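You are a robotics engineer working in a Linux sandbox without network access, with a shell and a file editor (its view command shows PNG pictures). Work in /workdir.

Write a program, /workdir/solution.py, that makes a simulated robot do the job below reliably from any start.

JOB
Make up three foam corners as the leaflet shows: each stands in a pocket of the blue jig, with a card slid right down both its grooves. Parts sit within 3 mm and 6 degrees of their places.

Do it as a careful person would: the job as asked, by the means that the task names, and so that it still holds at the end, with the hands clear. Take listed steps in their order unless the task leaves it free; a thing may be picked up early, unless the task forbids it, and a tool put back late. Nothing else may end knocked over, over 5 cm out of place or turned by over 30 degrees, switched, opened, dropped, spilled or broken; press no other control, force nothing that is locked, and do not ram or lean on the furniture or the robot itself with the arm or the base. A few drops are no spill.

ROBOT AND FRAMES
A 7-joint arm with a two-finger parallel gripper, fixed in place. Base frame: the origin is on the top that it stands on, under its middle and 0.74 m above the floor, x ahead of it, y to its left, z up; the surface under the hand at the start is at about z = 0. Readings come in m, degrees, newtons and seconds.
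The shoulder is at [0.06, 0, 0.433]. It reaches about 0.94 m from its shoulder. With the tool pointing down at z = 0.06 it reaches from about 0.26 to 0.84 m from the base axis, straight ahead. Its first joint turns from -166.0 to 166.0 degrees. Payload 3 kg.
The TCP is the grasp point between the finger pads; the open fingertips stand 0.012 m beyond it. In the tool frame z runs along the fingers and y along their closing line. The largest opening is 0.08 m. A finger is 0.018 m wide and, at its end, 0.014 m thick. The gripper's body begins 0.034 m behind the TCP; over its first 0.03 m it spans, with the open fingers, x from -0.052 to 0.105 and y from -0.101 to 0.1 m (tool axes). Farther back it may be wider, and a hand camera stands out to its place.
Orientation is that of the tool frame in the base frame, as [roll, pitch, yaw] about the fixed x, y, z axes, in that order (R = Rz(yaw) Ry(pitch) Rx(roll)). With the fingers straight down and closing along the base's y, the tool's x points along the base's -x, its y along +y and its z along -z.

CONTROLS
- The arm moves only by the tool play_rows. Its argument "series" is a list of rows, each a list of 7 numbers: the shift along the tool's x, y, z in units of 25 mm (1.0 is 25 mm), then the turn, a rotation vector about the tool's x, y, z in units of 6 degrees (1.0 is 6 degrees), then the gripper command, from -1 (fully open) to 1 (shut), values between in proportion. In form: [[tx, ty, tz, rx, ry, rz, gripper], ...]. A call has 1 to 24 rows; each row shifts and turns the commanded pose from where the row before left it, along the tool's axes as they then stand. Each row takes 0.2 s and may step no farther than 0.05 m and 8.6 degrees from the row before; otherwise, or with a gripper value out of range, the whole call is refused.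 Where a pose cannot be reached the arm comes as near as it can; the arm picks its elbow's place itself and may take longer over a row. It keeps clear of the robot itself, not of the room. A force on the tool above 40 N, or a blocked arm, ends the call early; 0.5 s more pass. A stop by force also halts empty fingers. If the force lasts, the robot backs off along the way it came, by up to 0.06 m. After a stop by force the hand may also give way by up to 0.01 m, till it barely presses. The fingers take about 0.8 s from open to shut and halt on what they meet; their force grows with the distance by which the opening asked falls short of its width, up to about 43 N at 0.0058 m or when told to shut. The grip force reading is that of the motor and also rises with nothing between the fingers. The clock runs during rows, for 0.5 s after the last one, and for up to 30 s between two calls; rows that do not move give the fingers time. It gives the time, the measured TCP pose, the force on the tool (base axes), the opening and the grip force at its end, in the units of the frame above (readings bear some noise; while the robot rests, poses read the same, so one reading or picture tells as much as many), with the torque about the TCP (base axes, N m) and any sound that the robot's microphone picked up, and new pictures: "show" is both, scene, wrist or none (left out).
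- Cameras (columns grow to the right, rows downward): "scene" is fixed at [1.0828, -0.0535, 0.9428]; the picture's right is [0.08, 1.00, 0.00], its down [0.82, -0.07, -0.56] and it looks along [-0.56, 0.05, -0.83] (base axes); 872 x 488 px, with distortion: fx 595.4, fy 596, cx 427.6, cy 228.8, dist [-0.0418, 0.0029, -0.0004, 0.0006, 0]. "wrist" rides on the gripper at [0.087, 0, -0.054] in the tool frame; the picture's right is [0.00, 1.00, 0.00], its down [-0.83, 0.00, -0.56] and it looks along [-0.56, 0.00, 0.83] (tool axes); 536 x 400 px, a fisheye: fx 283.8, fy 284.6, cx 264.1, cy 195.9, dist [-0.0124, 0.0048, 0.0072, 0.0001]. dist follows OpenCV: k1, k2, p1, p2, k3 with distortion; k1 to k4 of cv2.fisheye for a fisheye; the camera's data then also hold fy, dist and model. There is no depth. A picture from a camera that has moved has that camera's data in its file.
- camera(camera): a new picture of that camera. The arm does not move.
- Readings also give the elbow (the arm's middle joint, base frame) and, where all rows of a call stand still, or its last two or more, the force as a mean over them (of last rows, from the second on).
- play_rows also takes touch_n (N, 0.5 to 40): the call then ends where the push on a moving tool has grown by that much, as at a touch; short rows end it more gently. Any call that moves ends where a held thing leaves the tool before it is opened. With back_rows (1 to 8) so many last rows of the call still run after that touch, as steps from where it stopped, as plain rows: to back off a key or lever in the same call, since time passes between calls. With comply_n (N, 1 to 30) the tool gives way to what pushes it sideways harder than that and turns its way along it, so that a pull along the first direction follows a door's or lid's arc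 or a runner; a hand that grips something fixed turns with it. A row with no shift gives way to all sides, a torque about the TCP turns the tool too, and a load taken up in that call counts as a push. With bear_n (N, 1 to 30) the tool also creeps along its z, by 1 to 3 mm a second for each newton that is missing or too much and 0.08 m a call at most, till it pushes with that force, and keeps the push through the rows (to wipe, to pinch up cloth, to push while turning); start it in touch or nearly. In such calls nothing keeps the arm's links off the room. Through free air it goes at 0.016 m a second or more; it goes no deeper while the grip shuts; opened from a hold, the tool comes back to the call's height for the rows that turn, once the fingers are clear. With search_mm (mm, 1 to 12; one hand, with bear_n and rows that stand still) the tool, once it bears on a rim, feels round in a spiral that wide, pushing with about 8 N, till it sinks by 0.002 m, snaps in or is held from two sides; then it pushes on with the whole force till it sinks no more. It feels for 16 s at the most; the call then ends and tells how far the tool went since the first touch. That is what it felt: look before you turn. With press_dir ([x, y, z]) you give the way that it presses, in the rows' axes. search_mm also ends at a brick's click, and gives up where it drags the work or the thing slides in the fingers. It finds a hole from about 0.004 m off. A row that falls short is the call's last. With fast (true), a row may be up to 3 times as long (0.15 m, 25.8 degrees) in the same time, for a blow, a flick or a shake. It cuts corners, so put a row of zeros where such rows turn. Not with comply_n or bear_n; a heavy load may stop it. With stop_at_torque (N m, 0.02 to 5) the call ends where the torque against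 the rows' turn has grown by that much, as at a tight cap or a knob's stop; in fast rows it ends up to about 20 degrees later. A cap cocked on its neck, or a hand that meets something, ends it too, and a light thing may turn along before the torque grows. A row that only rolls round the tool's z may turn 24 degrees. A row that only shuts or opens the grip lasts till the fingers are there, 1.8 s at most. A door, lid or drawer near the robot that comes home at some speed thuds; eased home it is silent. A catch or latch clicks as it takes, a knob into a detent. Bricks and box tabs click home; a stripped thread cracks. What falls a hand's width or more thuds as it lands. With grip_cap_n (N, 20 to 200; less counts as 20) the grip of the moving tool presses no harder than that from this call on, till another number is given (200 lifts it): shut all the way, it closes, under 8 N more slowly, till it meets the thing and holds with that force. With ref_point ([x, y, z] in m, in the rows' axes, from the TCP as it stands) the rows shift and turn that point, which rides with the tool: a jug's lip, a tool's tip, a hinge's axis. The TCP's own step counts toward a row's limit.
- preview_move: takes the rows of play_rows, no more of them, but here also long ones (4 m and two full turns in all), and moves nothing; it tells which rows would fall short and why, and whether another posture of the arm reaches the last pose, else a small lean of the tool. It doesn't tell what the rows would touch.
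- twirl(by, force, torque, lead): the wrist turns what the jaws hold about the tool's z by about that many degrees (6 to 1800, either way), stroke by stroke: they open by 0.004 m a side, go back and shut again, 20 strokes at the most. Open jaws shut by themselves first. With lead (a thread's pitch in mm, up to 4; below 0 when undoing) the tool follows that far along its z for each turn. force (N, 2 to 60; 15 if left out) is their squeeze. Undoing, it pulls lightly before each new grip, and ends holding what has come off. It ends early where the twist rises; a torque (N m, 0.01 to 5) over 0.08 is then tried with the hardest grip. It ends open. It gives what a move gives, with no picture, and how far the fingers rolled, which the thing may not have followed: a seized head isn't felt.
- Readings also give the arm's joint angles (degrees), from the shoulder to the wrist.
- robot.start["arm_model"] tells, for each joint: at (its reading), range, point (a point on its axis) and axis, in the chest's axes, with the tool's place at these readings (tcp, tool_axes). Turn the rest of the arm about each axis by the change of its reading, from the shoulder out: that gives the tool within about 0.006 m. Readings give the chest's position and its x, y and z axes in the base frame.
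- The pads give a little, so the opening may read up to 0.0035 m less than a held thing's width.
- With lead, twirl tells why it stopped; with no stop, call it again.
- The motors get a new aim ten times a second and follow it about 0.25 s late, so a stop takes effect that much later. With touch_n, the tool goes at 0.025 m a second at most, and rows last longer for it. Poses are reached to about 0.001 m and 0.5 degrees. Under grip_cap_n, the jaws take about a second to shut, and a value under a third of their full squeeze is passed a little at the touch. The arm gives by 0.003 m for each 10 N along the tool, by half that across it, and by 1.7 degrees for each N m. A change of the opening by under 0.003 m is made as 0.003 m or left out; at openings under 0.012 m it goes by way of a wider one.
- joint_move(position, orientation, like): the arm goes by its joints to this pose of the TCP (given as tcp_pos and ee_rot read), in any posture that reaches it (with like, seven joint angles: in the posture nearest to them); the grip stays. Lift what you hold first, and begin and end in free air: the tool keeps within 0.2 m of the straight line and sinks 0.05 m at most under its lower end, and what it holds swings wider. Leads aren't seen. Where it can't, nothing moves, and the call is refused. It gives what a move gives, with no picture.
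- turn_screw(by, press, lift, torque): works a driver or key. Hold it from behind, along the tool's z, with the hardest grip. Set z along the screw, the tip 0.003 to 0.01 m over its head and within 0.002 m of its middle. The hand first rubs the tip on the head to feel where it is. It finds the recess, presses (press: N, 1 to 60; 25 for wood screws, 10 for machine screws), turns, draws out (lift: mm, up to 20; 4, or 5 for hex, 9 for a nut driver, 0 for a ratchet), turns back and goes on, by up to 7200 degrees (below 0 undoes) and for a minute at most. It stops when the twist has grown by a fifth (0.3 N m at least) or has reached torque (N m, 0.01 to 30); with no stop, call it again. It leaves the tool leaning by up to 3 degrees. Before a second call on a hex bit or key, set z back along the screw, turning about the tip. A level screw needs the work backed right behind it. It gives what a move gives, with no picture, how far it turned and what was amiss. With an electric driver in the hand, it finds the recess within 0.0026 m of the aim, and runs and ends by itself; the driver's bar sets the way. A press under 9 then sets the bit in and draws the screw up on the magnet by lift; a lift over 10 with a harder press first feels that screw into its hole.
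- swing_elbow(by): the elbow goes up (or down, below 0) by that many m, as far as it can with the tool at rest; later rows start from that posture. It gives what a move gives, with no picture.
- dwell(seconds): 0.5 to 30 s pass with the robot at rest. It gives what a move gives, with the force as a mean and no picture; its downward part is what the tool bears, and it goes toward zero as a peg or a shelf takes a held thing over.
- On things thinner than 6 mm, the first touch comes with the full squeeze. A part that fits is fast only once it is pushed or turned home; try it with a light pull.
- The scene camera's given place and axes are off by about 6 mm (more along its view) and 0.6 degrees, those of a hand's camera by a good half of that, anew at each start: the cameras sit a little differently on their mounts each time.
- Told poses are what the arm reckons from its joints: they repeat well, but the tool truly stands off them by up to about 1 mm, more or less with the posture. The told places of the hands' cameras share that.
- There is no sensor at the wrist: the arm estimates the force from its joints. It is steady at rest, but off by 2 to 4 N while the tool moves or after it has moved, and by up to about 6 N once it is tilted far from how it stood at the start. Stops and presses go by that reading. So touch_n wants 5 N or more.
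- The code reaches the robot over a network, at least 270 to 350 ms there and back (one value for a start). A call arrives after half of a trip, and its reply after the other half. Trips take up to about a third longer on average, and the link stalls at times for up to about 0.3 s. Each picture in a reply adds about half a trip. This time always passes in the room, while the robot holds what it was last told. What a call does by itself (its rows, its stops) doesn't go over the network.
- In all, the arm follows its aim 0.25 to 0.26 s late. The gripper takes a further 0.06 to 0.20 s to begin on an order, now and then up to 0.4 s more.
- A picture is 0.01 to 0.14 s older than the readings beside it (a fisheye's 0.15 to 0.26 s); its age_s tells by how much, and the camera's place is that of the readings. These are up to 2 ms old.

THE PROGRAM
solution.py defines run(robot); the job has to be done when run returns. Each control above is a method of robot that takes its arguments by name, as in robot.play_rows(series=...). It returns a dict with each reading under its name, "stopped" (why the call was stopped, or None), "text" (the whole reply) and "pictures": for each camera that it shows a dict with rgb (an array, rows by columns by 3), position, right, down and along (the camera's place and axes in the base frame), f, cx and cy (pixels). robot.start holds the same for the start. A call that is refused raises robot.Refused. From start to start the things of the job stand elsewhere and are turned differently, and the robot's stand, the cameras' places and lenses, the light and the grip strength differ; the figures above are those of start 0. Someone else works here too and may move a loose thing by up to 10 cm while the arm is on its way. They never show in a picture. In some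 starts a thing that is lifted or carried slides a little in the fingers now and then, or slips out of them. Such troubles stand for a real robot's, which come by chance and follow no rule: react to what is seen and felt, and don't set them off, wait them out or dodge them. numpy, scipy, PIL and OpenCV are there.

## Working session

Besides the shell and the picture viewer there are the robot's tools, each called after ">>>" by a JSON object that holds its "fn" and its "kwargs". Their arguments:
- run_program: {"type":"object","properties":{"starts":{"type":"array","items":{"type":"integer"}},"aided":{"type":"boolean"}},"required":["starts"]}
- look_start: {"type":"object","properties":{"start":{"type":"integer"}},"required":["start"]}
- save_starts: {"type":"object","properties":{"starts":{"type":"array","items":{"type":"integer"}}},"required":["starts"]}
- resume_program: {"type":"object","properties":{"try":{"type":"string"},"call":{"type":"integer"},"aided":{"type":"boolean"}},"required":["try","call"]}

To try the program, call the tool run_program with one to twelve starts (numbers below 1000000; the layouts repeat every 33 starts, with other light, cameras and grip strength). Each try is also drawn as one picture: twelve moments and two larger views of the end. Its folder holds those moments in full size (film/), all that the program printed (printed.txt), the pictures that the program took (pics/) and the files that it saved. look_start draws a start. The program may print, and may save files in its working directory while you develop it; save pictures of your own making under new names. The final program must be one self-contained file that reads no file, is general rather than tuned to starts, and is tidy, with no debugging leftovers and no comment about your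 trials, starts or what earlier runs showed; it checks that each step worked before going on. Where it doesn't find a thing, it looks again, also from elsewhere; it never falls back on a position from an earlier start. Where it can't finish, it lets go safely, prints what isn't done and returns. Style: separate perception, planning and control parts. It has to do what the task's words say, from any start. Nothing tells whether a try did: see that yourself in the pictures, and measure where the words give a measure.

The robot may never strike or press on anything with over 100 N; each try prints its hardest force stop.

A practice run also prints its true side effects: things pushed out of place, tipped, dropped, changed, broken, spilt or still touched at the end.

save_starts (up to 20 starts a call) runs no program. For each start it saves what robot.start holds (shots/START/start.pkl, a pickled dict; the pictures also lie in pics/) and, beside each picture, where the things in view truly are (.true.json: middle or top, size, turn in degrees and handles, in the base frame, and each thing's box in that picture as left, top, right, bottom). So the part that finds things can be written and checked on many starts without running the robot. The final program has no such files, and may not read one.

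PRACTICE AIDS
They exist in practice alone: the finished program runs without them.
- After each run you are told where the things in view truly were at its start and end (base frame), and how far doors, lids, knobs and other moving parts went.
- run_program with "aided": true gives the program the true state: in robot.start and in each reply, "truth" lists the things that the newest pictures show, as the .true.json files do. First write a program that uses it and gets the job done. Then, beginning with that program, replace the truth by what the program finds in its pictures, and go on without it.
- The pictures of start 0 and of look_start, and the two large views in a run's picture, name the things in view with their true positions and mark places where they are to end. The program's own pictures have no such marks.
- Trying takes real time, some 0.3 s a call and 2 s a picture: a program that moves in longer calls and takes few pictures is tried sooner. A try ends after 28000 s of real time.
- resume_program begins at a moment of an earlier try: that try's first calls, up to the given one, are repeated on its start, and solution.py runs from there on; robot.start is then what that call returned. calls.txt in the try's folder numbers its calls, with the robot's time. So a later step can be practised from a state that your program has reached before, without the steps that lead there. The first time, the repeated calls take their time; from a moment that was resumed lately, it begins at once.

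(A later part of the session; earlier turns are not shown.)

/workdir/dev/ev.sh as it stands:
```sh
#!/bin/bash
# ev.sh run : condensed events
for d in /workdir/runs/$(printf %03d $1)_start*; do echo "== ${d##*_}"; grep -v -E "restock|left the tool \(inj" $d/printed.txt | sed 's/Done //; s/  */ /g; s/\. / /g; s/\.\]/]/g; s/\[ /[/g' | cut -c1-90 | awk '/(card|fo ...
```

```bash
cd /workdir; cat src/g_job.py
```

```text
# ======================================================================================
# The job
# ======================================================================================

SETBACKS, STEPS, STRAY_MOVES = 6, 30, 10
OVER_NEIGHBOURS, OVER_FENCES, LOW_CARRY = 112 * MM, 24 * MM, 58 * MM
CARD_HOVER, CARD_LIFT, CARD_RELEASE = 0.115, 0.178, 0.129
FIRM_CARD, ONE_CARD = 1.05 * MM, 2.5 * MM
LEAST_OPENING = {FOAM: 10 * MM, CARD: 0.05 * MM, STAND: 6 * MM}


class Job:
    """The steps of the job. Each checks its outcome and raises Trouble where that isn't right."""

    def __init__(self, robot):
        self.reach, self.world = Reach(robot.start), World()
        self.arm = Arm(robot, self.reach, self.world.obstacles)
        self.eyes = Eyes(self.arm, robot.start)
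        self.scout = Scout(self.arm, self.reach, self.eyes, self.world)
        self.held = self.in_hand = self.as_pinched = None

    def insist(self, step, *arguments):
        """Repeat a step till it has nothing left to do, from a safe height after a setback; gives whether it got so far."""
        setbacks = 0
        for _ in range(STEPS):
            try:
                if not step(*arguments):
                    return True
            except Trouble as trouble:
                print(f"Setback: {trouble}.")
                self.withdraw()
                setbacks += 1
                if setbacks == SETBACKS or isinstance(trouble, DeadEnd):
                    break
        return False

    def withdraw(self):
        if not self.holds():
            if self.held in (FOAM, CARD):
                self.world.lose(self.held, self.arm.tool @ self.in_hand)
            self.held = None
        try:
            if self.arm.aim[2, 3] < TRAVEL_HEIGHT:
                self.arm.move(shifted(self.arm.aim, 0.04 * UP), stride=10 * MM)
            self.arm.travel(self.reach.kept_out(at_height(self.arm.aim, max(self.arm.aim[2, 3], CARRY_HEIGHT))))
        except Trouble:
            self.arm.straighten()

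    # ---- Holding

    def holds(self):
        return self.held is not None and self.arm.opening > LEAST_OPENING[self.held]

    def take(self, solid, in_hand):
        self.arm.pinch(CARD_SQUEEZE if solid is CARD else FOAM_SQUEEZE)
        self.held, self.in_hand, self.as_pinched = solid, in_hand, in_hand

    def look_with_load(self):
        """A view from the hand, and the held thing as it shows there."""
        view = self.eyes.wrist()
        if not self.holds():
            raise Trouble("the fingers hold nothing")
        if self.held is FOAM:
            pose = fit_held_corner(view, view.tool @ self.in_hand)
        else:
            pose = fit_held_card(view, view.tool @ self.as_pinched)
        if pose is not None:
            self.in_hand = inverse(view.tool) @ pose
        return view, [(self.held, view.tool @ self.in_hand)]

    def tool_for(self, pose, height=0.0):
        """The pose of the tool that puts the held thing at a height above a pose."""
        return shifted(pose, height * UP) @ inverse(self.in_hand)

    def either_way_round(self, place):
        """A place for the held card, turned the way round that suits the wrist."""
        return max((place @ level_pose(0, 0, 0, flip) for flip in (0, 180)),
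                   key=lambda pose: self.reach.roll_spare(self.tool_for(pose)))

    def release(self):
        self.arm.open({FOAM: FOAM_OPENING, CARD: 10 * MM, STAND: RAIL_OPENING}[self.held])
        self.held = None
        self.arm.move(backed_off(self.arm.aim, 0.045), stride=20 * MM)

    def empty_hand(self):
        if self.held is FOAM:
            self.rest_corner()
        elif self.held is CARD:
            self.return_card()

    # ---- Pushing

    def back_up(self, start):
        """Lift the fingers off what they have pushed; gives how far they have come over the table."""
        self.arm.move(self.reach.within(shifted(self.arm.aim, 0.02 * UP)), stride=10 * MM)
        return (self.arm.aim - start)[:3, 3] * [1, 1, 0]

    def nudge(self, way, opening):
        """Let the fingers down to a way's start, or onto what they touch just above it, and push along the way."""
        self.arm.open(opening)
        self.arm.travel(self.reach.kept_out(at_height(way[0], CARD_HOVER), 0.29))
        if self.arm.feel(way[0], 4 * MM) < 2 * SKIM:
            self.arm.slide(way[1:])
        return self.back_up(way[0])

    # ---- Corners

    def grip_corner(self, foam, grasp):
        """Pinch a corner's wall; gives where the corner stood."""
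        self.arm.open(FOAM_OPENING)
        self.arm.travel(backed_off(foam @ grasp.tool, 0.05))
        seen = self.scout.confirm(self.eyes.wrist(), FOAM, foam, doubts(4, 2, 2, 3))
        if seen is None:
            self.world.lose(FOAM, foam)
            raise Trouble("the corner isn't where it was")
        self.arm.move(backed_off(seen @ grasp.tool, 0.035))
        if self.arm.feel(seen @ grasp.tool) > 3 * MM:
            raise Trouble("the fingers didn't get down to the corner")
        self.take(FOAM, grasp.held)
        return seen

    def choose_grasp(self, foam, seat):
        if tilt_of(foam) < TUMBLED and (grasp := plan_grasp(self.reach, foam, seat, self.world.things(foam))):
            return grasp
        return self.first_fitting(END_GRASPS, foam) if tilt_of(foam) > LEVEL else None

    def first_fitting(self, grasps, foam):
        return next((grasp for grasp in grasps if grasp_fits(self.reach, grasp, foam, self.world.things(foam))
                     and self.arm.reaches(foam @ grasp.tool)), None)

    def lift_corner(self, foam, grasp):
        """Grip a corner and lift it to the height for carrying; further where it has slid in the fingers."""
        self.world.vacated.append(self.grip_corner(foam, grasp))
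        self.world.forget(foam)
        rise = max(LOW_CARRY - lowest(FOAM, self.arm.aim @ self.in_hand), 0.02)
        while rise > 4 * MM:
            self.arm.move(self.reach.within(shifted(self.arm.aim, rise * UP)), stride=10 * MM)
            self.look_with_load()
            rise = LOW_CARRY - lowest(FOAM, self.arm.aim @ self.in_hand)

    def tug_corner(self, foam, nip):
        """Draw a corner that stands too far off nearer, by the tip of a wall."""
        self.grip_corner(foam, nip)
        start, nearer = self.arm.aim, plan_tug(self.reach, foam, nip, self.world.things(foam))
        self.world.lose(FOAM, foam)
        self.arm.move(shifted(start, 0.012 * UP), shifted(start, nearer + 0.012 * UP), stride=6 * MM)
        self.arm.feel(shifted(start, nearer + 4 * MM * UP), 2 * MM)
        self.release()

    def tip_corner(self, way):
        self.arm.open(0.0)
        self.arm.travel(way[0])
        if self.arm.feel(way[1]) > 3 * MM:
            raise Trouble("the fingers met something on the way under the corner")
        self.arm.move(*way[2:], stride=6 * MM)
        self.arm.move(backed_off(self.arm.aim, 0.05), stride=20 * MM)

    def steer_corner(self, foam, way):
        """Turn and push a corner that lies like a roof, with the fingers astride its ridge."""
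        self.arm.open(SADDLE_OPENING)
        self.arm.travel(shifted(way[0], 0.015 * UP))
        for pose in way:
            if self.arm.feel(pose) > 5 * MM:
                break
        self.arm.open(FULL_OPENING)
        self.world.lose(FOAM, foam, self.back_up(way[0]))

    def pick_corner(self, seat):
        """Lift the first loose corner that can be gripped, or bring one to where or how it can be."""
        world = self.world
        for foam in self.scout.find_corners():
            if grasp := self.choose_grasp(foam, seat):
                return self.lift_corner(foam, grasp)
            if tilt_of(foam) < TUMBLED and (nip := self.first_fitting(NIPS, foam)):
                return self.tug_corner(foam, nip)
            if lies_like_a_roof(foam):
                if (way := plan_tipping(self.reach, foam, world.edge, world.things(foam))) and self.arm.reaches(way[1]):
                    return self.tip_corner(way)
                if way := plan_saddle(self.reach, foam, world.edge, world.things(foam)):
                    return self.steer_corner(foam, way)
        raise DeadEnd("no loose corner can be gripped")

    def carry_corner(self, place):
        """Take the held corner to above a place, low over the table as far as there is a way; gives how high above."""
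        world, arm = self.world, self.arm
        height = LOW_CARRY - lowest(FOAM, place)
        goal, tumbled = self.tool_for(place, height), max(tilt_of(arm.aim @ self.in_hand), tilt_of(place)) > TUMBLED
        if world.astray(FOAM) == 1 + len(world.lying(FOAM)) and arm.aim[2, 3] < TRAVEL_HEIGHT and not tumbled:
            route = plan_low_route(self.reach, arm.aim, goal, self.in_hand, world.things())
            arm.move(*route, stride=25 * MM)
            if route[-1] is goal:
                arm.raise_elbow()
                return height
        arm.travel(self.tool_for(place, OVER_NEIGHBOURS), SWING_HEIGHT if tumbled else CARRY_HEIGHT)
        return OVER_NEIGHBOURS

    def rest_corner(self):
        """Put the held corner down on a free place."""
        world = self.world
        places = resting_places(self.reach, self.arm.aim @ self.in_hand, self.in_hand,
                                [world.jig, *world.vacated], world.edge, world.things())
        place = next((place for place in itertools.islice(places, 40) if self.arm.reaches(self.tool_for(place))), None)
        if place is None:
            raise Trouble("there is no free place to put the corner on")
        for height in (self.carry_corner(place), 0.02):
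            self.arm.move(self.tool_for(place, height))
            self.look_with_load()
        self.arm.feel(self.tool_for(place, -7 * MM), 2 * MM)
        world.note(FOAM, self.arm.tool @ self.in_hand)
        self.release()

    def seat_corner(self, pocket):
        """Bring the held corner down into a pocket, looking at both on the way, and let it go there."""
        world = self.world

        def line_up(height, doubt):
            self.arm.move(self.tool_for(world.seat(pocket), height))
            view, load = self.look_with_load()
            if not can_seat(self.reach, self.tool_for(world.seat(pocket)), world.things()):
                raise Trouble("the corner has swung in the fingers")
            jig = self.scout.confirm(view, JIG, world.jig, doubts(doubt, 1, 0.2, 1), load, POSSIBLE)
            world.jig = world.jig if jig is None else jig
            return jig is not None

        if not any(line_up(height, 3) for height in (self.carry_corner(world.seat(pocket)), OVER_NEIGHBOURS)):
            self.rest_corner()
            self.scout.find_jig()
            raise Trouble("the jig wasn't where it had been")
        line_up(OVER_FENCES, 1)
        self.arm.move(self.tool_for(world.seat(pocket), OVER_FENCES - 2 * MM))
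        self.arm.feel(self.tool_for(world.seat(pocket), -0.5 * MM))
        foam = self.look_with_load()[1][0][1]
        if (foam - world.seat(pocket))[2, 3] > 4 * MM:
            raise Trouble("the corner doesn't go down into its pocket")
        world.seated[pocket] = foam
        self.release()

    def fetch_corner(self, pocket):
        """Do the next thing that brings a corner to an empty pocket."""
        seat = self.world.seat(pocket)
        if self.held is not FOAM:
            self.empty_hand()
            self.pick_corner(seat)
        elif can_seat(self.reach, self.tool_for(seat), self.world.things()):
            self.seat_corner(pocket)
        else:
            self.rest_corner()

    def centre_corner(self, pocket):
        """Slide a corner to the middle of its pocket by one of its walls, whose card the pinch takes along."""
        world = self.world
        foam, seat = world.seated[pocket], world.seat(pocket)
        grasp = plan_grasp(self.reach, foam, seat, [thing for thing in world.things(foam) if thing[0] is not CARD])
        if grasp is None or grasp.skew:
            raise Trouble("the corner can't be gripped in its pocket")
        self.grip_corner(foam, grasp)
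        inward = -GROOVES[grasp.wall][:3, 1] * MM * ((pocket, grasp.wall) in world.faced)
        self.arm.feel(self.tool_for(seat @ make_pose(inward)))
        world.seated[pocket] = seat
        self.release()

    # ---- The stand

    def confirm_stand(self, view, load=()):
        stand = self.scout.confirm(view, STAND, self.world.stand, doubts(3, 0.5, 0.1, 2), load, 0.63)
        if stand is None:
            self.scout.find_stand([self.world.stand])
            raise Trouble("the card stand wasn't where it had been")
        self.world.stand = stand

    def slide_stand(self, goal):
        """Move the stand to a pose by what the fingers hold of it."""
        held = inverse(self.arm.tool) @ self.world.stand
        try:
            self.arm.move(goal @ inverse(self.world.stand) @ self.arm.aim, stride=8 * MM)
        finally:
            self.world.stand = levelled(self.arm.tool @ held)

    def put_stand_back(self):
        """Slide the empty stand back to its place by a slot's rails; gives whether it was out of place."""
        world = self.world
        if world.stocked:
            return False
        self.confirm_stand(self.scout.look_at(world.stand, height=TRAVEL_HEIGHT))
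        way_back = step_between(levelled(world.stand), world.stand_home)
        if np.linalg.norm(way_back[:3]) < 0.012 and abs(way_back[5]) < 8:
            return False
        for part in (1, 0.75, 0.5):
            goal = world.stand @ step_pose(part * way_back)
            tool = plan_rail_grasp(self.reach, world.stand, goal, world.apart_from_stand())
            if tool is not None:
                break
        else:
            raise Trouble("the hand has no room to slide the card stand back")
        self.arm.open(RAIL_OPENING)
        self.arm.travel(backed_off(tool, 0.03))
        if self.arm.feel(tool) > 3 * MM:
            raise Trouble("the fingers met something on the way to the card stand")
        self.take(STAND, np.eye(4))
        try:
            if not self.holds():
                raise Trouble("the fingers missed the card stand's rails")
            self.slide_stand(goal)
        finally:
            self.release()
        return True

    # ---- Cards

    def pinch_card(self, in_hand):
        self.take(CARD, in_hand)
        if self.arm.opening > ONE_CARD:
            self.release()
            raise Trouble("the fingers closed on more than one card")

    def pick_card(self):
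        """Take the next card from the stand, first drawing the stand out by it if the one after needs room."""
        world = self.world
        if not world.stocked:
            raise DeadEnd("no card is left in the stand")
        slots = plan_card_order(self.reach, world.stand, world.stocked, world.jig, world.strays)
        corners = [thing for thing in world.things() if thing[0] is FOAM]
        self.arm.open(CARD_OPENING)
        tool = plan_card_grasp(self.reach, world.stand @ SLOTS[slots[0]], corners)[0]
        self.arm.travel(self.reach.kept_out(at_height(tool, TRAVEL_HEIGHT)))
        self.confirm_stand(self.eyes.wrist())
        tool, in_hand = plan_card_grasp(self.reach, world.stand @ SLOTS[slots[0]], corners)
        self.arm.move(backed_off(tool, 0.035))
        if self.arm.feel(tool) > 3 * MM:
            raise Trouble("the fingers met something on the way to the card")
        self.pinch_card(in_hand)
        if not self.holds():
            world.stocked.remove(slots[0])
            raise Trouble("the fingers found no card in the slot")
        shift = plan_stand_shift(self.reach, world.stand, slots[:2], world.edge, world.apart_from_stand())
        if shift.any():
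            self.slide_stand(shifted(world.stand, shift))
        self.draw_card(slots[0])

    def check_card(self):
        """The pads close further on a card that has slid towards their tips."""
        if self.arm.opening < FIRM_CARD:
            raise Trouble("the card has slid in the fingers")

    def draw_card(self, slot):
        """Lift the pinched card out of its slot; one that slides in the fingers at once is set back into it."""
        world, pinched_at = self.world, self.arm.aim
        world.stocked.remove(slot)
        self.arm.move(shifted(pinched_at, 0.025 * UP), stride=10 * MM)
        if self.holds() and self.arm.opening < FIRM_CARD and self.arm.feel(pinched_at) < RAIL_HEIGHT + 2 * MM:
            world.stocked.add(slot)
            self.release()
            raise Trouble("the card has slid in the fingers")
        self.check_card()
        room = np.clip(world.edge.inside(self.arm.aim) - 0.1, 0, 0.025)
        clear = shifted(self.arm.aim, room * away_from_robot(self.reach, world.stand))
        self.arm.move(clear, at_height(clear, CARD_LIFT if world.stocked else CARD_HOVER), stride=25 * MM)
        self.check_card()

    def scoop_card(self, card, way, in_hand):
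        """Raise a stray card's free end with one pad, pinch it by its faces and lift it."""
        self.arm.open(SCOOP_OPENING)
        self.arm.travel(way[0])
        if self.arm.feel(way[1]) > 3 * MM:
            raise Trouble("the fingers met something on the way to the stray card")
        self.arm.move(*way[2:], stride=6 * MM)
        self.pinch_card(in_hand)
        if not self.holds():
            self.release()
            raise Trouble("the fingers missed the stray card")
        self.world.forget(card)
        self.arm.move(backed_off(self.arm.aim, 0.025), stride=10 * MM)
        self.arm.move(self.reach.within(self.reach.kept_out(at_height(self.arm.aim, CARD_LIFT))), stride=25 * MM)

    def free_slot(self, in_hand):
        world = self.world
        slots = plan_card_order(self.reach, world.stand, world.empty_slots(), world.jig, world.strays)
        return plan_slot(self.reach, world.stand, slots, in_hand, world.things(*world.lying(CARD)))

    def retrieve_card(self, place):
        """Bring a card that has gone astray near a place back to the stand; gives whether that worked."""
        world, futile, before = self.world, [], np.eye(4)
        for _ in range(STRAY_MOVES):
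            card = self.scout.find_astray(CARD, place)
            if card is None:
                return False
            if slots := [slot for slot in world.empty_slots() if stands_at(card, world.stand @ SLOTS[slot])]:
                world.stocked.add(slots[0])
                world.forget(card)
                return True
            for way, in_hand in scoops(self.reach, card, world.edge, world.things(card)):
                if self.free_slot(in_hand) and self.arm.reaches(way[1]):
                    self.scoop_card(card, way, in_hand)
                    self.return_card()
                    return True
            if CARD.distance(transform(inverse(world.stand @ before) @ card, CARD_OUTLINE)).max() > 8 * MM:
                futile, before = [], inverse(world.stand) @ card
            if not (nudge := plan_nudge(self.reach, card, futile, world.edge, world.things(card))):
                return False
            futile.append(direction_of(nudge[0]))
            world.lose(CARD, card, self.nudge(*nudge))
            place = world.lost_at[CARD][-1]
        return False

    def restock(self):
        """Retrieve a card from where one was lost; once the stand is empty, look for it everywhere else too."""
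        world = self.world
        for place in world.places_to_search(CARD)[:1 if world.stocked else None]:
            if self.retrieve_card(place):
                return

    def return_card(self):
        """Stand the held card in an empty slot. A touch on the slot's rail first tells how far the card juts out."""
        world = self.world
        if not (free := self.free_slot(self.as_pinched)):
            raise DeadEnd("the card can't be stood in any slot")
        slot, place = free

        def tool_for(height, aside=0.0):
            return self.tool_for(world.stand @ place @ make_pose((0, aside, 0)), height)

        self.in_hand = self.as_pinched
        self.arm.travel(tool_for(0.11), CARRY_HEIGHT)
        self.confirm_stand(self.eyes.wrist(), [(CARD, self.arm.tool @ self.in_hand)])
        self.arm.move(tool_for(RAIL_HEIGHT + 0.022, 5 * MM))
        self.arm.feel(tool_for(RAIL_HEIGHT - 0.015, 5 * MM), 2 * MM)
        jut = (self.arm.tool - tool_for(RAIL_HEIGHT, 5 * MM))[2, 3]
        self.in_hand = self.as_pinched = self.as_pinched @ make_pose(-jut * UP)
        self.arm.move(tool_for(RAIL_HEIGHT + 5 * MM, 5 * MM))
        self.look_with_load()
        for aside in (0, 0.7, -0.7, 1.4, -1.4, 2.1, -2.1):
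            self.arm.move(tool_for(RAIL_HEIGHT + 5 * MM, aside * MM))
            if self.arm.feel(tool_for(2 * MM, aside * MM), 2 * MM) < 8 * MM:
                world.stocked.add(slot)
                return self.release()
        raise Trouble("the card doesn't go into its slot")

    def face_wall(self, pocket, groove):
        """Fetch a card and slide it down a groove, lined up by eye; where it catches, try a little to either side."""
        world = self.world
        if world.astray(CARD):
            self.restock()
        self.pick_card()
        way = inverse(world.seated[pocket]) @ self.either_way_round(world.seated[pocket] @ GROOVES[groove])

        def tool_for(height, off_wall=0.0, along=0.0):
            offset = make_pose(GROOVES[groove][:3, :3] @ [along, -off_wall, 0])
            return self.tool_for(world.seated[pocket] @ offset @ way, height)

        def line_up(height):
            self.arm.move(tool_for(height, 2 * MM))
            view, load = self.look_with_load()
            self.check_card()
            foam = self.scout.confirm(view, FOAM, world.seated[pocket], doubts(3, 1, 0.4, 2), load)
            if foam is None:
                raise Trouble("the corner wasn't where it had been")
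            world.seated[pocket] = foam

        self.arm.travel(tool_for(0.108, 2 * MM), CARRY_HEIGHT)
        line_up(0.108)
        for along in (0, 2 * MM, -2 * MM):
            line_up(0.089)
            self.arm.move(tool_for(0.086, 2 * MM, along))
            if self.arm.feel(tool_for(0.077, 2 * MM, along), 2 * MM) < 3 * MM:
                self.arm.move(tool_for(0.077, 0, along))
                if (self.arm.feel(tool_for(0.065, 0, along), 1.5 * MM) < 3 * MM
                        and self.arm.feel(at_height(tool_for(0.0, 0, along), CARD_RELEASE), 5 * MM) < 3 * MM):
                    world.faced.add((pocket, groove))
                    return self.release()
            self.arm.move(tool_for(0.086, 0, along), stride=10 * MM)
        raise Trouble("the card doesn't go into its groove")

    def press_card(self, pocket, groove, proud):
        """Push a card that stands proud right down with the shut fingertips."""
        card = self.world.seated[pocket] @ GROOVES[groove]
        tool = plan_card_grasp(self.reach, card, [])[0]
        top = card[2, 3] + CARD_HEIGHT + FINGERTIP
        self.arm.open(0.0)
        self.arm.travel(at_height(tool, top + proud + 0.01))
        if self.arm.feel(at_height(tool, top), 2 * MM, 15) > 2 * HEIGHT_TOLERANCE:
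            self.world.faced.remove((pocket, groove))
            self.world.lose(CARD, card)
            raise Trouble("the card is stuck in its groove")
        self.arm.move(backed_off(self.arm.aim, 0.03))

    # ---- The whole

    def advance(self, pocket):
        """Do the next thing that a pocket needs; gives whether it needed anything."""
        world = self.world
        if pocket not in world.seated:
            self.fetch_corner(pocket)
            return True
        self.empty_hand()
        offset, prouds = self.scout.inspect(pocket)
        highest = max(prouds, key=prouds.get, default=None)
        empty = [groove for groove in range(len(GROOVES)) if groove not in prouds]
        if np.linalg.norm(offset[:2]) > PLACE_TOLERANCE or abs(offset[5]) > TURN_TOLERANCE:
            self.centre_corner(pocket)
        elif prouds and prouds[highest] > HEIGHT_TOLERANCE:
            self.press_card(pocket, highest, prouds[highest])
        elif empty:
            self.face_wall(pocket, empty[0])
        else:
            return False
        return True

    def work(self):
        """Make up the corners one after another and tidy up, then go over it all again; gives what isn't done."""
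        if not self.insist(self.scout.survey):
            return ["the jig and the card stand weren't both found, so no corner is made up"]
        for _ in range(2):
            undone = [f"the corner in pocket {pocket + 1} isn't made up"
                      for pocket in range(len(POCKETS)) if not self.insist(self.advance, pocket)]
            if not self.insist(self.empty_hand):
                undone.append("the hand still holds a part")
            elif not self.insist(self.put_stand_back):
                undone.append("the card stand isn't back in its place")
        return undone


def run(robot):
    job = Job(robot)
    undone = job.work()
    job.withdraw()
    print("Not done: " + "; ".join(undone) + "." if undone else "Done: three corners are made up.")
```

```bash
cd /workdir; cat src/e_control.py; dev/ev.sh 52 | cut -c1-170 | head -150
```

```text
# ======================================================================================
# Control
# ======================================================================================

ROW_SHIFT, ROW_TURN, ROWS_A_CALL, FULL_OPENING = 25 * MM, 6.0, 24, 80 * MM
FOAM_SQUEEZE, CARD_SQUEEZE, TOUCH = 25, 200, 8


class Arm:
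    """Moves the tool through poses and keeps the newest readings."""

    def __init__(self, robot, reach, obstacles):
        self.robot, self.reach, self.obstacles = robot, reach, obstacles
        self._read(robot.start)
        self.aim, self.asked_opening = self.tool, self.opening

    def _read(self, reply):
        self.reply, self.opening = reply, reply["gripper_width"]
        self.tool = make_pose(reply["tcp_pos"], Rotation.from_euler("xyz", reply["ee_rot"], degrees=True).as_matrix())

    def _rows(self, poses):
        grip = float(np.clip(1 - 2 * self.asked_opening / FULL_OPENING, -1, 1))
        return [[*(step[:3] / ROW_SHIFT).tolist(), *(step[3:] / ROW_TURN).tolist(), grip]
                for step in map(step_between, [self.aim] + poses, poses)]

    def _play(self, poses, **options):
        """Play rows through the poses; gives why that ended early, or None."""
        for first in range(0, len(poses), ROWS_A_CALL):
            part = poses[first:first + ROWS_A_CALL]
            try:
                self._read(self.robot.play_rows(series=self._rows(part), **options))
            except self.robot.Refused as refusal:
                raise Trouble(f"the arm refused a move ({refusal})") from None
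            distance, angle = apart(part[-1], self.tool)
            if self.reply["stopped"] or distance > 12 * MM or angle > 4 or "out of reach" in self.reply["text"]:
                self.aim = self.tool
                return self.reply["stopped"] or "the arm fell short"
            self.aim = part[-1] @ step_pose(0.3 * step_between(part[-1], self.tool))
        return None

    def move(self, *goals, stride=40 * MM):
        """Go through the poses on straight lines, with a short halt at each."""
        poses = []
        for start, goal in zip((self.aim,) + goals, goals):
            distance, angle = apart(start, goal)
            if distance > 0.05 * MM or angle > 0.05:
                poses += poses[-1:] + self.reach.path(start, goal, stride)
        stop = self._play(poses)
        if stop:
            raise Trouble(stop)

    def travel(self, goal, height=TRAVEL_HEIGHT):
        """Up to a height that clears the things, across, and down to the goal."""
        above, over = plan_crossing(self.reach, self.aim, goal, height, self.obstacles)
        if self.reach.radius(self.aim) < INNER_RADIUS or self._wound():
            self.move(above)
            self.raise_elbow()
            if self._wound():
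                self.straighten()
            above = self.aim
        self.move(above, over, goal)
        self.raise_elbow()

    def feel(self, goal, stride=4 * MM, touch=TOUCH):
        """Creep to a pose; gives how far short of it something stops the tool twice over."""
        short = np.inf
        while True:
            start = self.aim
            stop = self._play(self.reach.path(start, goal, stride), touch_n=touch)
            before, short = short, apart(self.tool, goal)[0]
            if not stop or short < 1.5 * MM or before - short < 2 * MM:
                return short
            self._play([shifted(self.aim, 3 * MM * unit(start[:3, 3] - goal[:3, 3]))])

    def slide(self, way):
        """Creep along a way at the present height, till it ends or something resists."""
        self._play([at_height(pose, self.aim[2, 3]) for pose in way], touch_n=1.5 * TOUCH)

    def reaches(self, goal):
        """Whether the arm could travel to a pose."""
        over = self.reach.kept_out(at_height(goal, TRAVEL_HEIGHT))
        rows = self._rows(self.reach.path(self.aim, over, 0.2, 30) + [goal])
        return "would fall short" not in self.robot.preview_move(series=rows)["text"]

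    def _wound(self):
        """Whether the upper arm or the forearm has rolled far round, as they do near the robot's body."""
        _, _, upper_arm, _, forearm = self.reply["joint angles"][:5]
        return abs(upper_arm) > 60 or abs(forearm) > 90

    def raise_elbow(self):
        _, shoulder, upper_arm = self.reply["joint angles"][:3]
        if abs(upper_arm) > 20 and abs(shoulder) > 5:
            self._read(self.robot.swing_elbow(by=0.3))

    def straighten(self):
        """Go by the joints to the plain posture, high over the table."""
        pose = self.reach.upright_place(self.aim)
        with contextlib.suppress(Trouble):
            self.move(pose)
        self.raise_elbow()
        angles = Rotation.from_matrix(pose[:3, :3]).as_euler("xyz", degrees=True)
        with contextlib.suppress(self.robot.Refused):
            self._read(self.robot.joint_move(position=pose[:3, 3].tolist(), orientation=angles.tolist(),
                                             like=self.reach.plain_posture(pose).tolist()))
        self.aim = self.tool

    def open(self, width):
        if width != self.asked_opening:
            self.asked_opening = width
            self._play([self.aim] * 2)

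    def pinch(self, force):
        self.asked_opening = 0.0
        self._play([self.aim] * 2, grip_cap_n=force)

    def picture(self, camera):
        self._play([self.aim], show=camera)
        return self.reply["pictures"][camera]
== start14
54 Setback DROP card [492 281 213]
65 card v3/19 0.00 [497 295 120] t65 n72 [([489, 288, 129], 65)]  69 card v4/20 0.36 [490 287 129] t66 n86   73 card v5/21 0.49 [489 287 129] t65 n84   75 card v6/22 0.55
177 Setback DROP card [405 353 213]
188 card v3/44 0.77 [356 273 1] t90 n2   188 nudge0 [395 246 9] > [362 269] 0 0s
202 card v3/47 0.78 [331 291 1] t89 n2   202 None 0s
235 card v3/54 0.78 [331 291 1] t91 n2   235 None 0s
245 Setback DROP card [167 343 225]
262 card v3/59 0.80 [172 377 25] t89 n1   262 nudge0 [220 387 21] > [140 391] 0 2s
273 card v3/62 0.82 [104 371 18] t90 n26   273 nudge0 [54 391 15] > [104 391] 0 0s
290 card v3/65 0.82 [111 366 17] t90 n24   290 nudge0 [157 389 15] > [117 390] 0 2s
305 card v3/68 0.86 [79 365 17] t90 n24   305 nudge0 [122 391 15] > [-7 386] 0 1s
335 card v3/71 0.86 [-39 350 17] t90 n25   335 nudge0 [-91 360 15] > [34 396] 0 0s
350 card v3/79 0.87 [-32 347 17] t90 n24   350 None 2s
365 Setback DROP card [198 441 295]
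365 Setback: stopped in row 13: the held thing left the tool; the commanded pose is now th
375 card v3/84 0.86 [192 387 1] t90 n0   375 nudge22 [233 346 9] > [106 473] 0 0s
390 card v3/87 0.87 [72 509 1] t90 n2   390 nudge22 [43 478 9] > [80 521] 17 0s
404 card v3/90 0.85 [110 539 1] t89 n1   405 scoop lean 51 slant 0
482 card v3/106 0.85 [-37 365 17] t89 n24   482 nudge0 [-77 336 15] > [-39 348] 0 0s
496 card v3/109 0.86 [-36 369 17] t89 n24   496 nudge0 [-21 308 15] > [-33 357] 0 1s
514 card v3/112 0.85 [-36 369 17] t89 n24   514 None 2s
522 card v3/115 0.88 [330 290 3] t91 n4   522 nudge0 [368 263 9] > [169 403] 0 0s
537 card v3/118 0.79 [139 425 1] t89 n1   537 nudge22 [174 400 9] > [128 433] 0 0s
552 card v3/121 0.76 [102 453 1] t89 n1   552 nudge22 [67 478 9] > [103 452] 0 0s
566 card v3/124 0.82 [131 431 1] t91 n1   566 nudge22 [93 387 9] > [162 493] 72 0s
580 card v3/127 0.81 [147 503 2] t89 n2   580 nudge22 [105 499 9] > [208 518] 31 0s
595 card v3/130 0.85 [237 537 1] t90 n2   596 scoop lean 55 slant 0
665 card v3/145 0.90 [-38 370 16] t90 n24   665 nudge0 [-77 339 15] > [-38 349] 0 0s
680 card v3/148 0.84 [-37 373 17] t90 n24   680 nudge0 [-25 311 15] > [-34 360] 0 0s
696 card v3/151 0.83 [-37 373 17] t89 n24   696 None 2s
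703 card v3/154 0.81 [-38 373 17] t90 n25   703 nudge0 [-86 384 15] > [-47 392] 0 0s
717 card v3/157 0.83 [-33 363 17] t89 n24   717 nudge0 [-19 302 15] > [-30 351] 0 0s
730 card v3/160 0.88 [-33 363 17] t90 n24   730 nudge0 [-74 340 15] > [-35 350] 0 0s
744 card v3/163 0.88 [-32 362 17] t90 n24   744 None 1s
766 card v3/172 0.86 [-32 362 17] t90 n24   766 nudge0 [-17 301 15] > [-29 349] 0 0s
779 card v3/175 0.88 [-32 362 17] t91 n24   779 nudge0 [-73 340 15] > [-34 349] 0 0s
794 card v3/178 0.86 [-31 362 17] t90 n24   794 None 1s
875 Setback: no card is left in the stand.
901 card v3/216 0.86 [127 326 17] t90 n22   901 nudge0 [81 315 15] > [121 314] 0 0s
916 card v3/219 0.87 [126 326 17] t90 n24   916 nudge0 [125 263 15] > [126 313] 0 1s
931 card v3/222 0.85 [127 326 17] t90 n24   931 nudge0 [172 313 15] > [132 314] 0 1s
952 card v3/225 0.84 [124 326 17] t90 n24   952 None 3s
960 card v3/228 0.83 [122 327 17] t91 n23   960 nudge0 [77 315 15] > [117 315] 0 0s
973 card v3/231 0.81 [124 326 17] t90 n24   973 nudge0 [123 263 15] > [124 313] 0 1s
987 card v3/234 0.81 [124 326 17] t90 n24   987 nudge0 [169 313 15] > [129 314] 0 1s
1003 card v3/237 0.84 [124 326 17] t90 n24   1003 None 3s
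1011 card v3/240 0.84 [123 327 17] t89 n23   1011 nudge0 [122 264 15] > [123 314] 0 0s
1025 card v3/243 0.85 [124 326 17] t90 n24   1025 nudge0 [79 316 15] > [119 315] 0 0s
1039 card v3/246 0.80 [124 326 17] t90 n24   1039 nudge0 [169 313 15] > [129 314] 0 1s
1058 card v3/249 0.82 [123 327 17] t90 n24   1058 None 3s
1065 card v3/252 0.85 [123 327 17] t90 n24   1065 nudge0 [121 264 15] > [123 314] 0 0s
1080 card v3/255 0.85 [124 326 17] t90 n24   1080 nudge0 [78 316 15] > [118 315] 0 0s
1092 card v3/258 0.83 [124 326 17] t90 n24   1092 nudge0 [169 313 15] > [129 314] 0 1s
1108 card v3/261 0.85 [124 326 17] t90 n24   1108 None 3s
1116 card v3/264 0.85 [124 328 17] t90 n24   1116 nudge0 [78 317 15] > [118 316] 0 0s
1130 card v3/267 0.83 [124 326 17] t90 n24   1130 nudge0 [122 263 15] > [123 313] 0 1s
1146 card v3/270 0.88 [124 326 17] t90 n24   1146 nudge0 [169 313 15] > [129 314] 0 1s
1161 card v3/273 0.86 [124 326 17] t90 n24   1161 None 3s
1246 Setback: no card is left in the stand.
1251 Not done: the corner in pocket 3 isn't made up.
== start20
52 Setback DROP card [384 293 225]
64 card v3/18 0.76 [248 310 14] t87 n17 [([246, 311, 18], 90)]  64 None 2s
98 card v3/25 0.86 [238 341 21] t90 n35   98 None 2s
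108 Setback DROP card [134 378 129]
120 card v3/30 0.86 [136 443 15] t109 n19   120 nudge0 [183 440 21] > [94 445] 0 0s
133 card v3/33 0.87 [80 450 5] t90 n8   133 nudge0 [121 506 12] > [92 466] 0 0s
145 card v3/36 0.84 [55 418 1] t90 n0   145 nudge22 [52 360 9] > [56 440] 0 0s
161 card v3/39 0.85 [58 467 1] t89 n2   161 nudge22 [55 409 9] > [56 437] 0 0s
177 card v3/42 0.83 [58 489 1] t89 n1   178 scoop lean 56 slant 0
243 Setback: the corner doesn't go down into its pocket.
265 card v3/61 0.68 [217 368 37] t162 n72 [([234, 365, 28], 90)]  268 card v4/62 0.85 [234 365 27] t90 n59   268 None 0s
300 card v3/69 0.71 [231 389 31] t88 n58   300 None 0s
311 Setback DROP card [228 341 225]
323 card v3/74 0.85 [185 363 44] t23 n67   324 scoop lean 23 slant 0
331 Setback: the fingers closed on more than one card.
344 card v3/78 0.86 [174 324 17] t90 n25   344 nudge0 [214 289 15] > [175 296] 0 1s
360 card v3/81 0.88 [148 332 16] t90 n25   360 nudge0 [95 314 15] > [144 300] 0 0s
375 card v3/84 0.87 [148 332 17] t90 n25   375 nudge0 [179 284 21] > [147 308] 0 1s
389 card v3/87 0.87 [148 332 17] t90 n25   389 None 2s
443 card v3/101 0.88 [148 332 17] t90 n25   443 nudge0 [110 360 15] > [158 346] 0 0s
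461 card v3/104 0.76 [227 387 18] t91 n21   461 None 1s
471 card v3/107 0.89 [228 389 18] t90 n27   480 card v3/110 0.86 [152 326 16] t90 n25   480 nudge0 [116 361 15] > [163 343] 0 0s
495 card v3/113 0.79 [232 386 19] t90 n21   495 None 1s
502 card v3/116 0.88 [156 323 16] t89 n23   502 nudge0 [194 280 21] > [161 304] 0 1s
516 card v3/119 0.88 [156 323 16] t90 n24   516 nudge0 [204 335 15] > [165 342] 0 1s
531 card v3/122 0.90 [121 328 17] t90 n26   531 nudge0 [74 319 15] > [113 313] 0 0s
543 card v3/125 0.88 [121 327 17] t90 n25   543 None 2s
551 card v3/128 0.77 [204 382 18] t88 n21   551 None 1s
613 Setback: no card is left in the stand.
621 Setback: the fingers met something on the way to the card stand.
680 card v3/164 0.80 [204 382 18] t90 n22   680 None 1s
687 card v3/167 0.76 [204 382 19] t91 n23   696 card v3/170 0.88 [121 327 17] t90 n25   696 nudge0 [74 321 15] > [150 297] 0 0s
709 card v3/173 0.88 [121 327 17] t90 n25   709 nudge0 [159 284 29] > [126 308] 0 1s
722 card v3/176 0.89 [121 327 17] t90 n25   722 nudge0 [169 340 15] > [129 346] 0 1s
738 card v3/179 0.89 [86 328 18] t90 n28   738 None 1s
747 card v3/182 0.88 [86 328 17] t90 n27   747 nudge0 [132 336 15] > [93 343] 0 1s
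762 card v3/185 0.88 [46 334 18] t90 n28   762 None 0s
769 card v3/188 0.50 [160 343 44] t15 n82 [([144, 362, 18], 90), ([46, 332, 18], 90)]  772 card v4/189 0.85 [145 363 17] t90 n26   772 nudge0 [92 398 15] > [159 354] 0 0s
787 card v3/192 0.93 [193 330 1] t90 n3   787 nudge22 [173 293 9] > [211 358] 43 0s
801 card v3/195 0.91 [194 330 1] t90 n3   801 nudge22 [217 366 9] > [186 319] 0 0s
816 card v3/198 0.89 [168 291 0] t89 n1   816 nudge22 [147 254 9] > [215 335] 62 0s
835 card v3/201 0.90 [168 291 1] t89 n1   835 nudge22 [191 327 9] > [185 317] 0 0s
850 card v3/204 0.88 [166 289 0] t90 n1   850 None 11s
912 Setback: no card is left in the stand.
928 Not done: the corner in pocket 3 isn't made up.
== start26
52 Setback DROP card [276 387 224]
64 card v3/18 0.91 [216 462 2] t89 n3   64 nudge0 [156 462 9] > [196 462] 0 13s
80 card v3/21 0.91 [237 472 2] t91 n2   80 nudge22 [261 419 9] > [228 492] 0 0s
96 card v3/24 0.91 [207 537 2] t89 n3   97 scoop lean 51 slant 0
201 Setback DROP card [166 364 224]
213 card v3/46 0.71 [164 329 27] t91 n3   213 None 3s
246 card v3/53 0.75 [164 356 26] t89 n2   246 nudge0 [211 334 21] > [131 337] 0 2s
260 card v3/56 0.86 [109 374 22] t80 n22   260 nudge0 [159 366 39] > [110 374] 0 0s
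271 card v3/59 0.85 [74 377 17] t89 n25   271 nudge0 [33 404 15] > [82 396] 0 1s
288 card v3/62 0.87 [80 372 18] t90 n25   288 nudge0 [130 390 15] > [90 395] 0 3s
305 card v3/65 0.85 [49 375 17] t91 n24   305 None 4s
316 Setback DROP card [259 355 225]
326 card v3/70 0.90 [227 389 12] t81 n15   326 nudge0 [227 319 9] > [227 379] 0 0s
343 card v3/73 0.80 [224 415 2] t89 n1   343 nudge22 [191 367 9] > [287 477] 43 0s
358 card v3/76 0.89 [336 490 2] t89 n1   358 nudge22 [391 506 9] > [255 494] 79 0s
374 card v3/79 0.93 [232 539 2] t89 n4   375 scoop lean 46 slant 0
454 card v3/96 0.82 [49 375 18] t89 n24   454 nudge0 [3 362 15] > [43 359] 0 1s
469 card v3/99 0.81 [49 374 18] t89 n24   469 nudge0 [93 353 15] > [53 358] 0 2s
484 card v3/102 0.88 [18 381 18] t91 n24   484 None 3s
513 card v3/109 0.86 [18 381 18] t91 n24   513 nudge0 [6 319 15] > [15 368] 0 0s
531 card v3/112 0.88 [25 426 17] t90 n24   531 nudge0 [-19 434 15] > [20 427] 0 0s
546 card v3/115 0.89 [26 425 18] t90 n24   546 nudge0 [71 417 15] > [32 424] 0 1s
561 card v3/118 0.88 [-8 431 18] t89 n24   561 nudge0 [37 425 15] > [-82 439] 0 0s
578 card v3/121 0.89 [-123 434 17] t89 n23   578 nudge0 [-168 431 19] > [-128 434] 0 0s
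590 card v3/125 0.89 [-110 435 20] t89 n31   590 nudge0 [-154 431 15] > [-114 435] 0 0s
603 card v3/128 0.90 [-120 434 17] t91 n24   603 nudge0 [-165 431 15] > [-125 434] 0 0s
617 card v3/131 0.90 [-118 433 18] t91 n24   617 None 1s
681 card v6/155 0.81 [-118 434 18] t92 n23   681 nudge0 [-164 431 15] > [-124 434] 0 0s
695 card v3/158 0.84 [-117 432 18] t91 n24   695 None 1s
775 Setback: no card is left in the stand.
817 card v3/202 0.83 [127 368 17] t91 n22   817 nudge0 [123 305 15] > [131 425] 0 0s
831 card v3/205 0.89 [127 368 17] t89 n24   831 nudge0 [172 366 15] > [132 368] 0 3s
846 card v3/208 0.87 [93 369 17] t89 n24   846 None 5s
855 card v3/212 0.85 [93 369 17] t90 n24   855 nudge0 [93 306 15] > [92 426] 0 0s
869 card v3/215 0.88 [93 368 17] t89 n24   869 nudge0 [138 368 15] > [98 368] 0 3s
884 card v3/218 0.86 [59 368 17] t90 n24   884 nudge0 [14 365 15] > [64 368] 0 5s
898 card v3/221 0.87 [61 368 17] t89 n24   898 None 6s
907 card v3/224 0.81 [61 368 18] t89 n23   907 nudge0 [66 306 15] > [56 425] 0 0s
921 card v3/227 0.87 [61 367 18] t91 n24   921 nudge0 [16 366 15] > [76 368] 0 3s
938 card v3/230 0.88 [73 370 17] t89 n24   938 nudge0 [119 370 15] > [79 370] 0 4s
952 card v3/233 0.83 [40 368 17] t90 n24   952 None 6s
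976 card v3/242 0.81 [40 368 17] t90 n24   976 nudge0 [44 305 15] > [36 425] 0 0s
```

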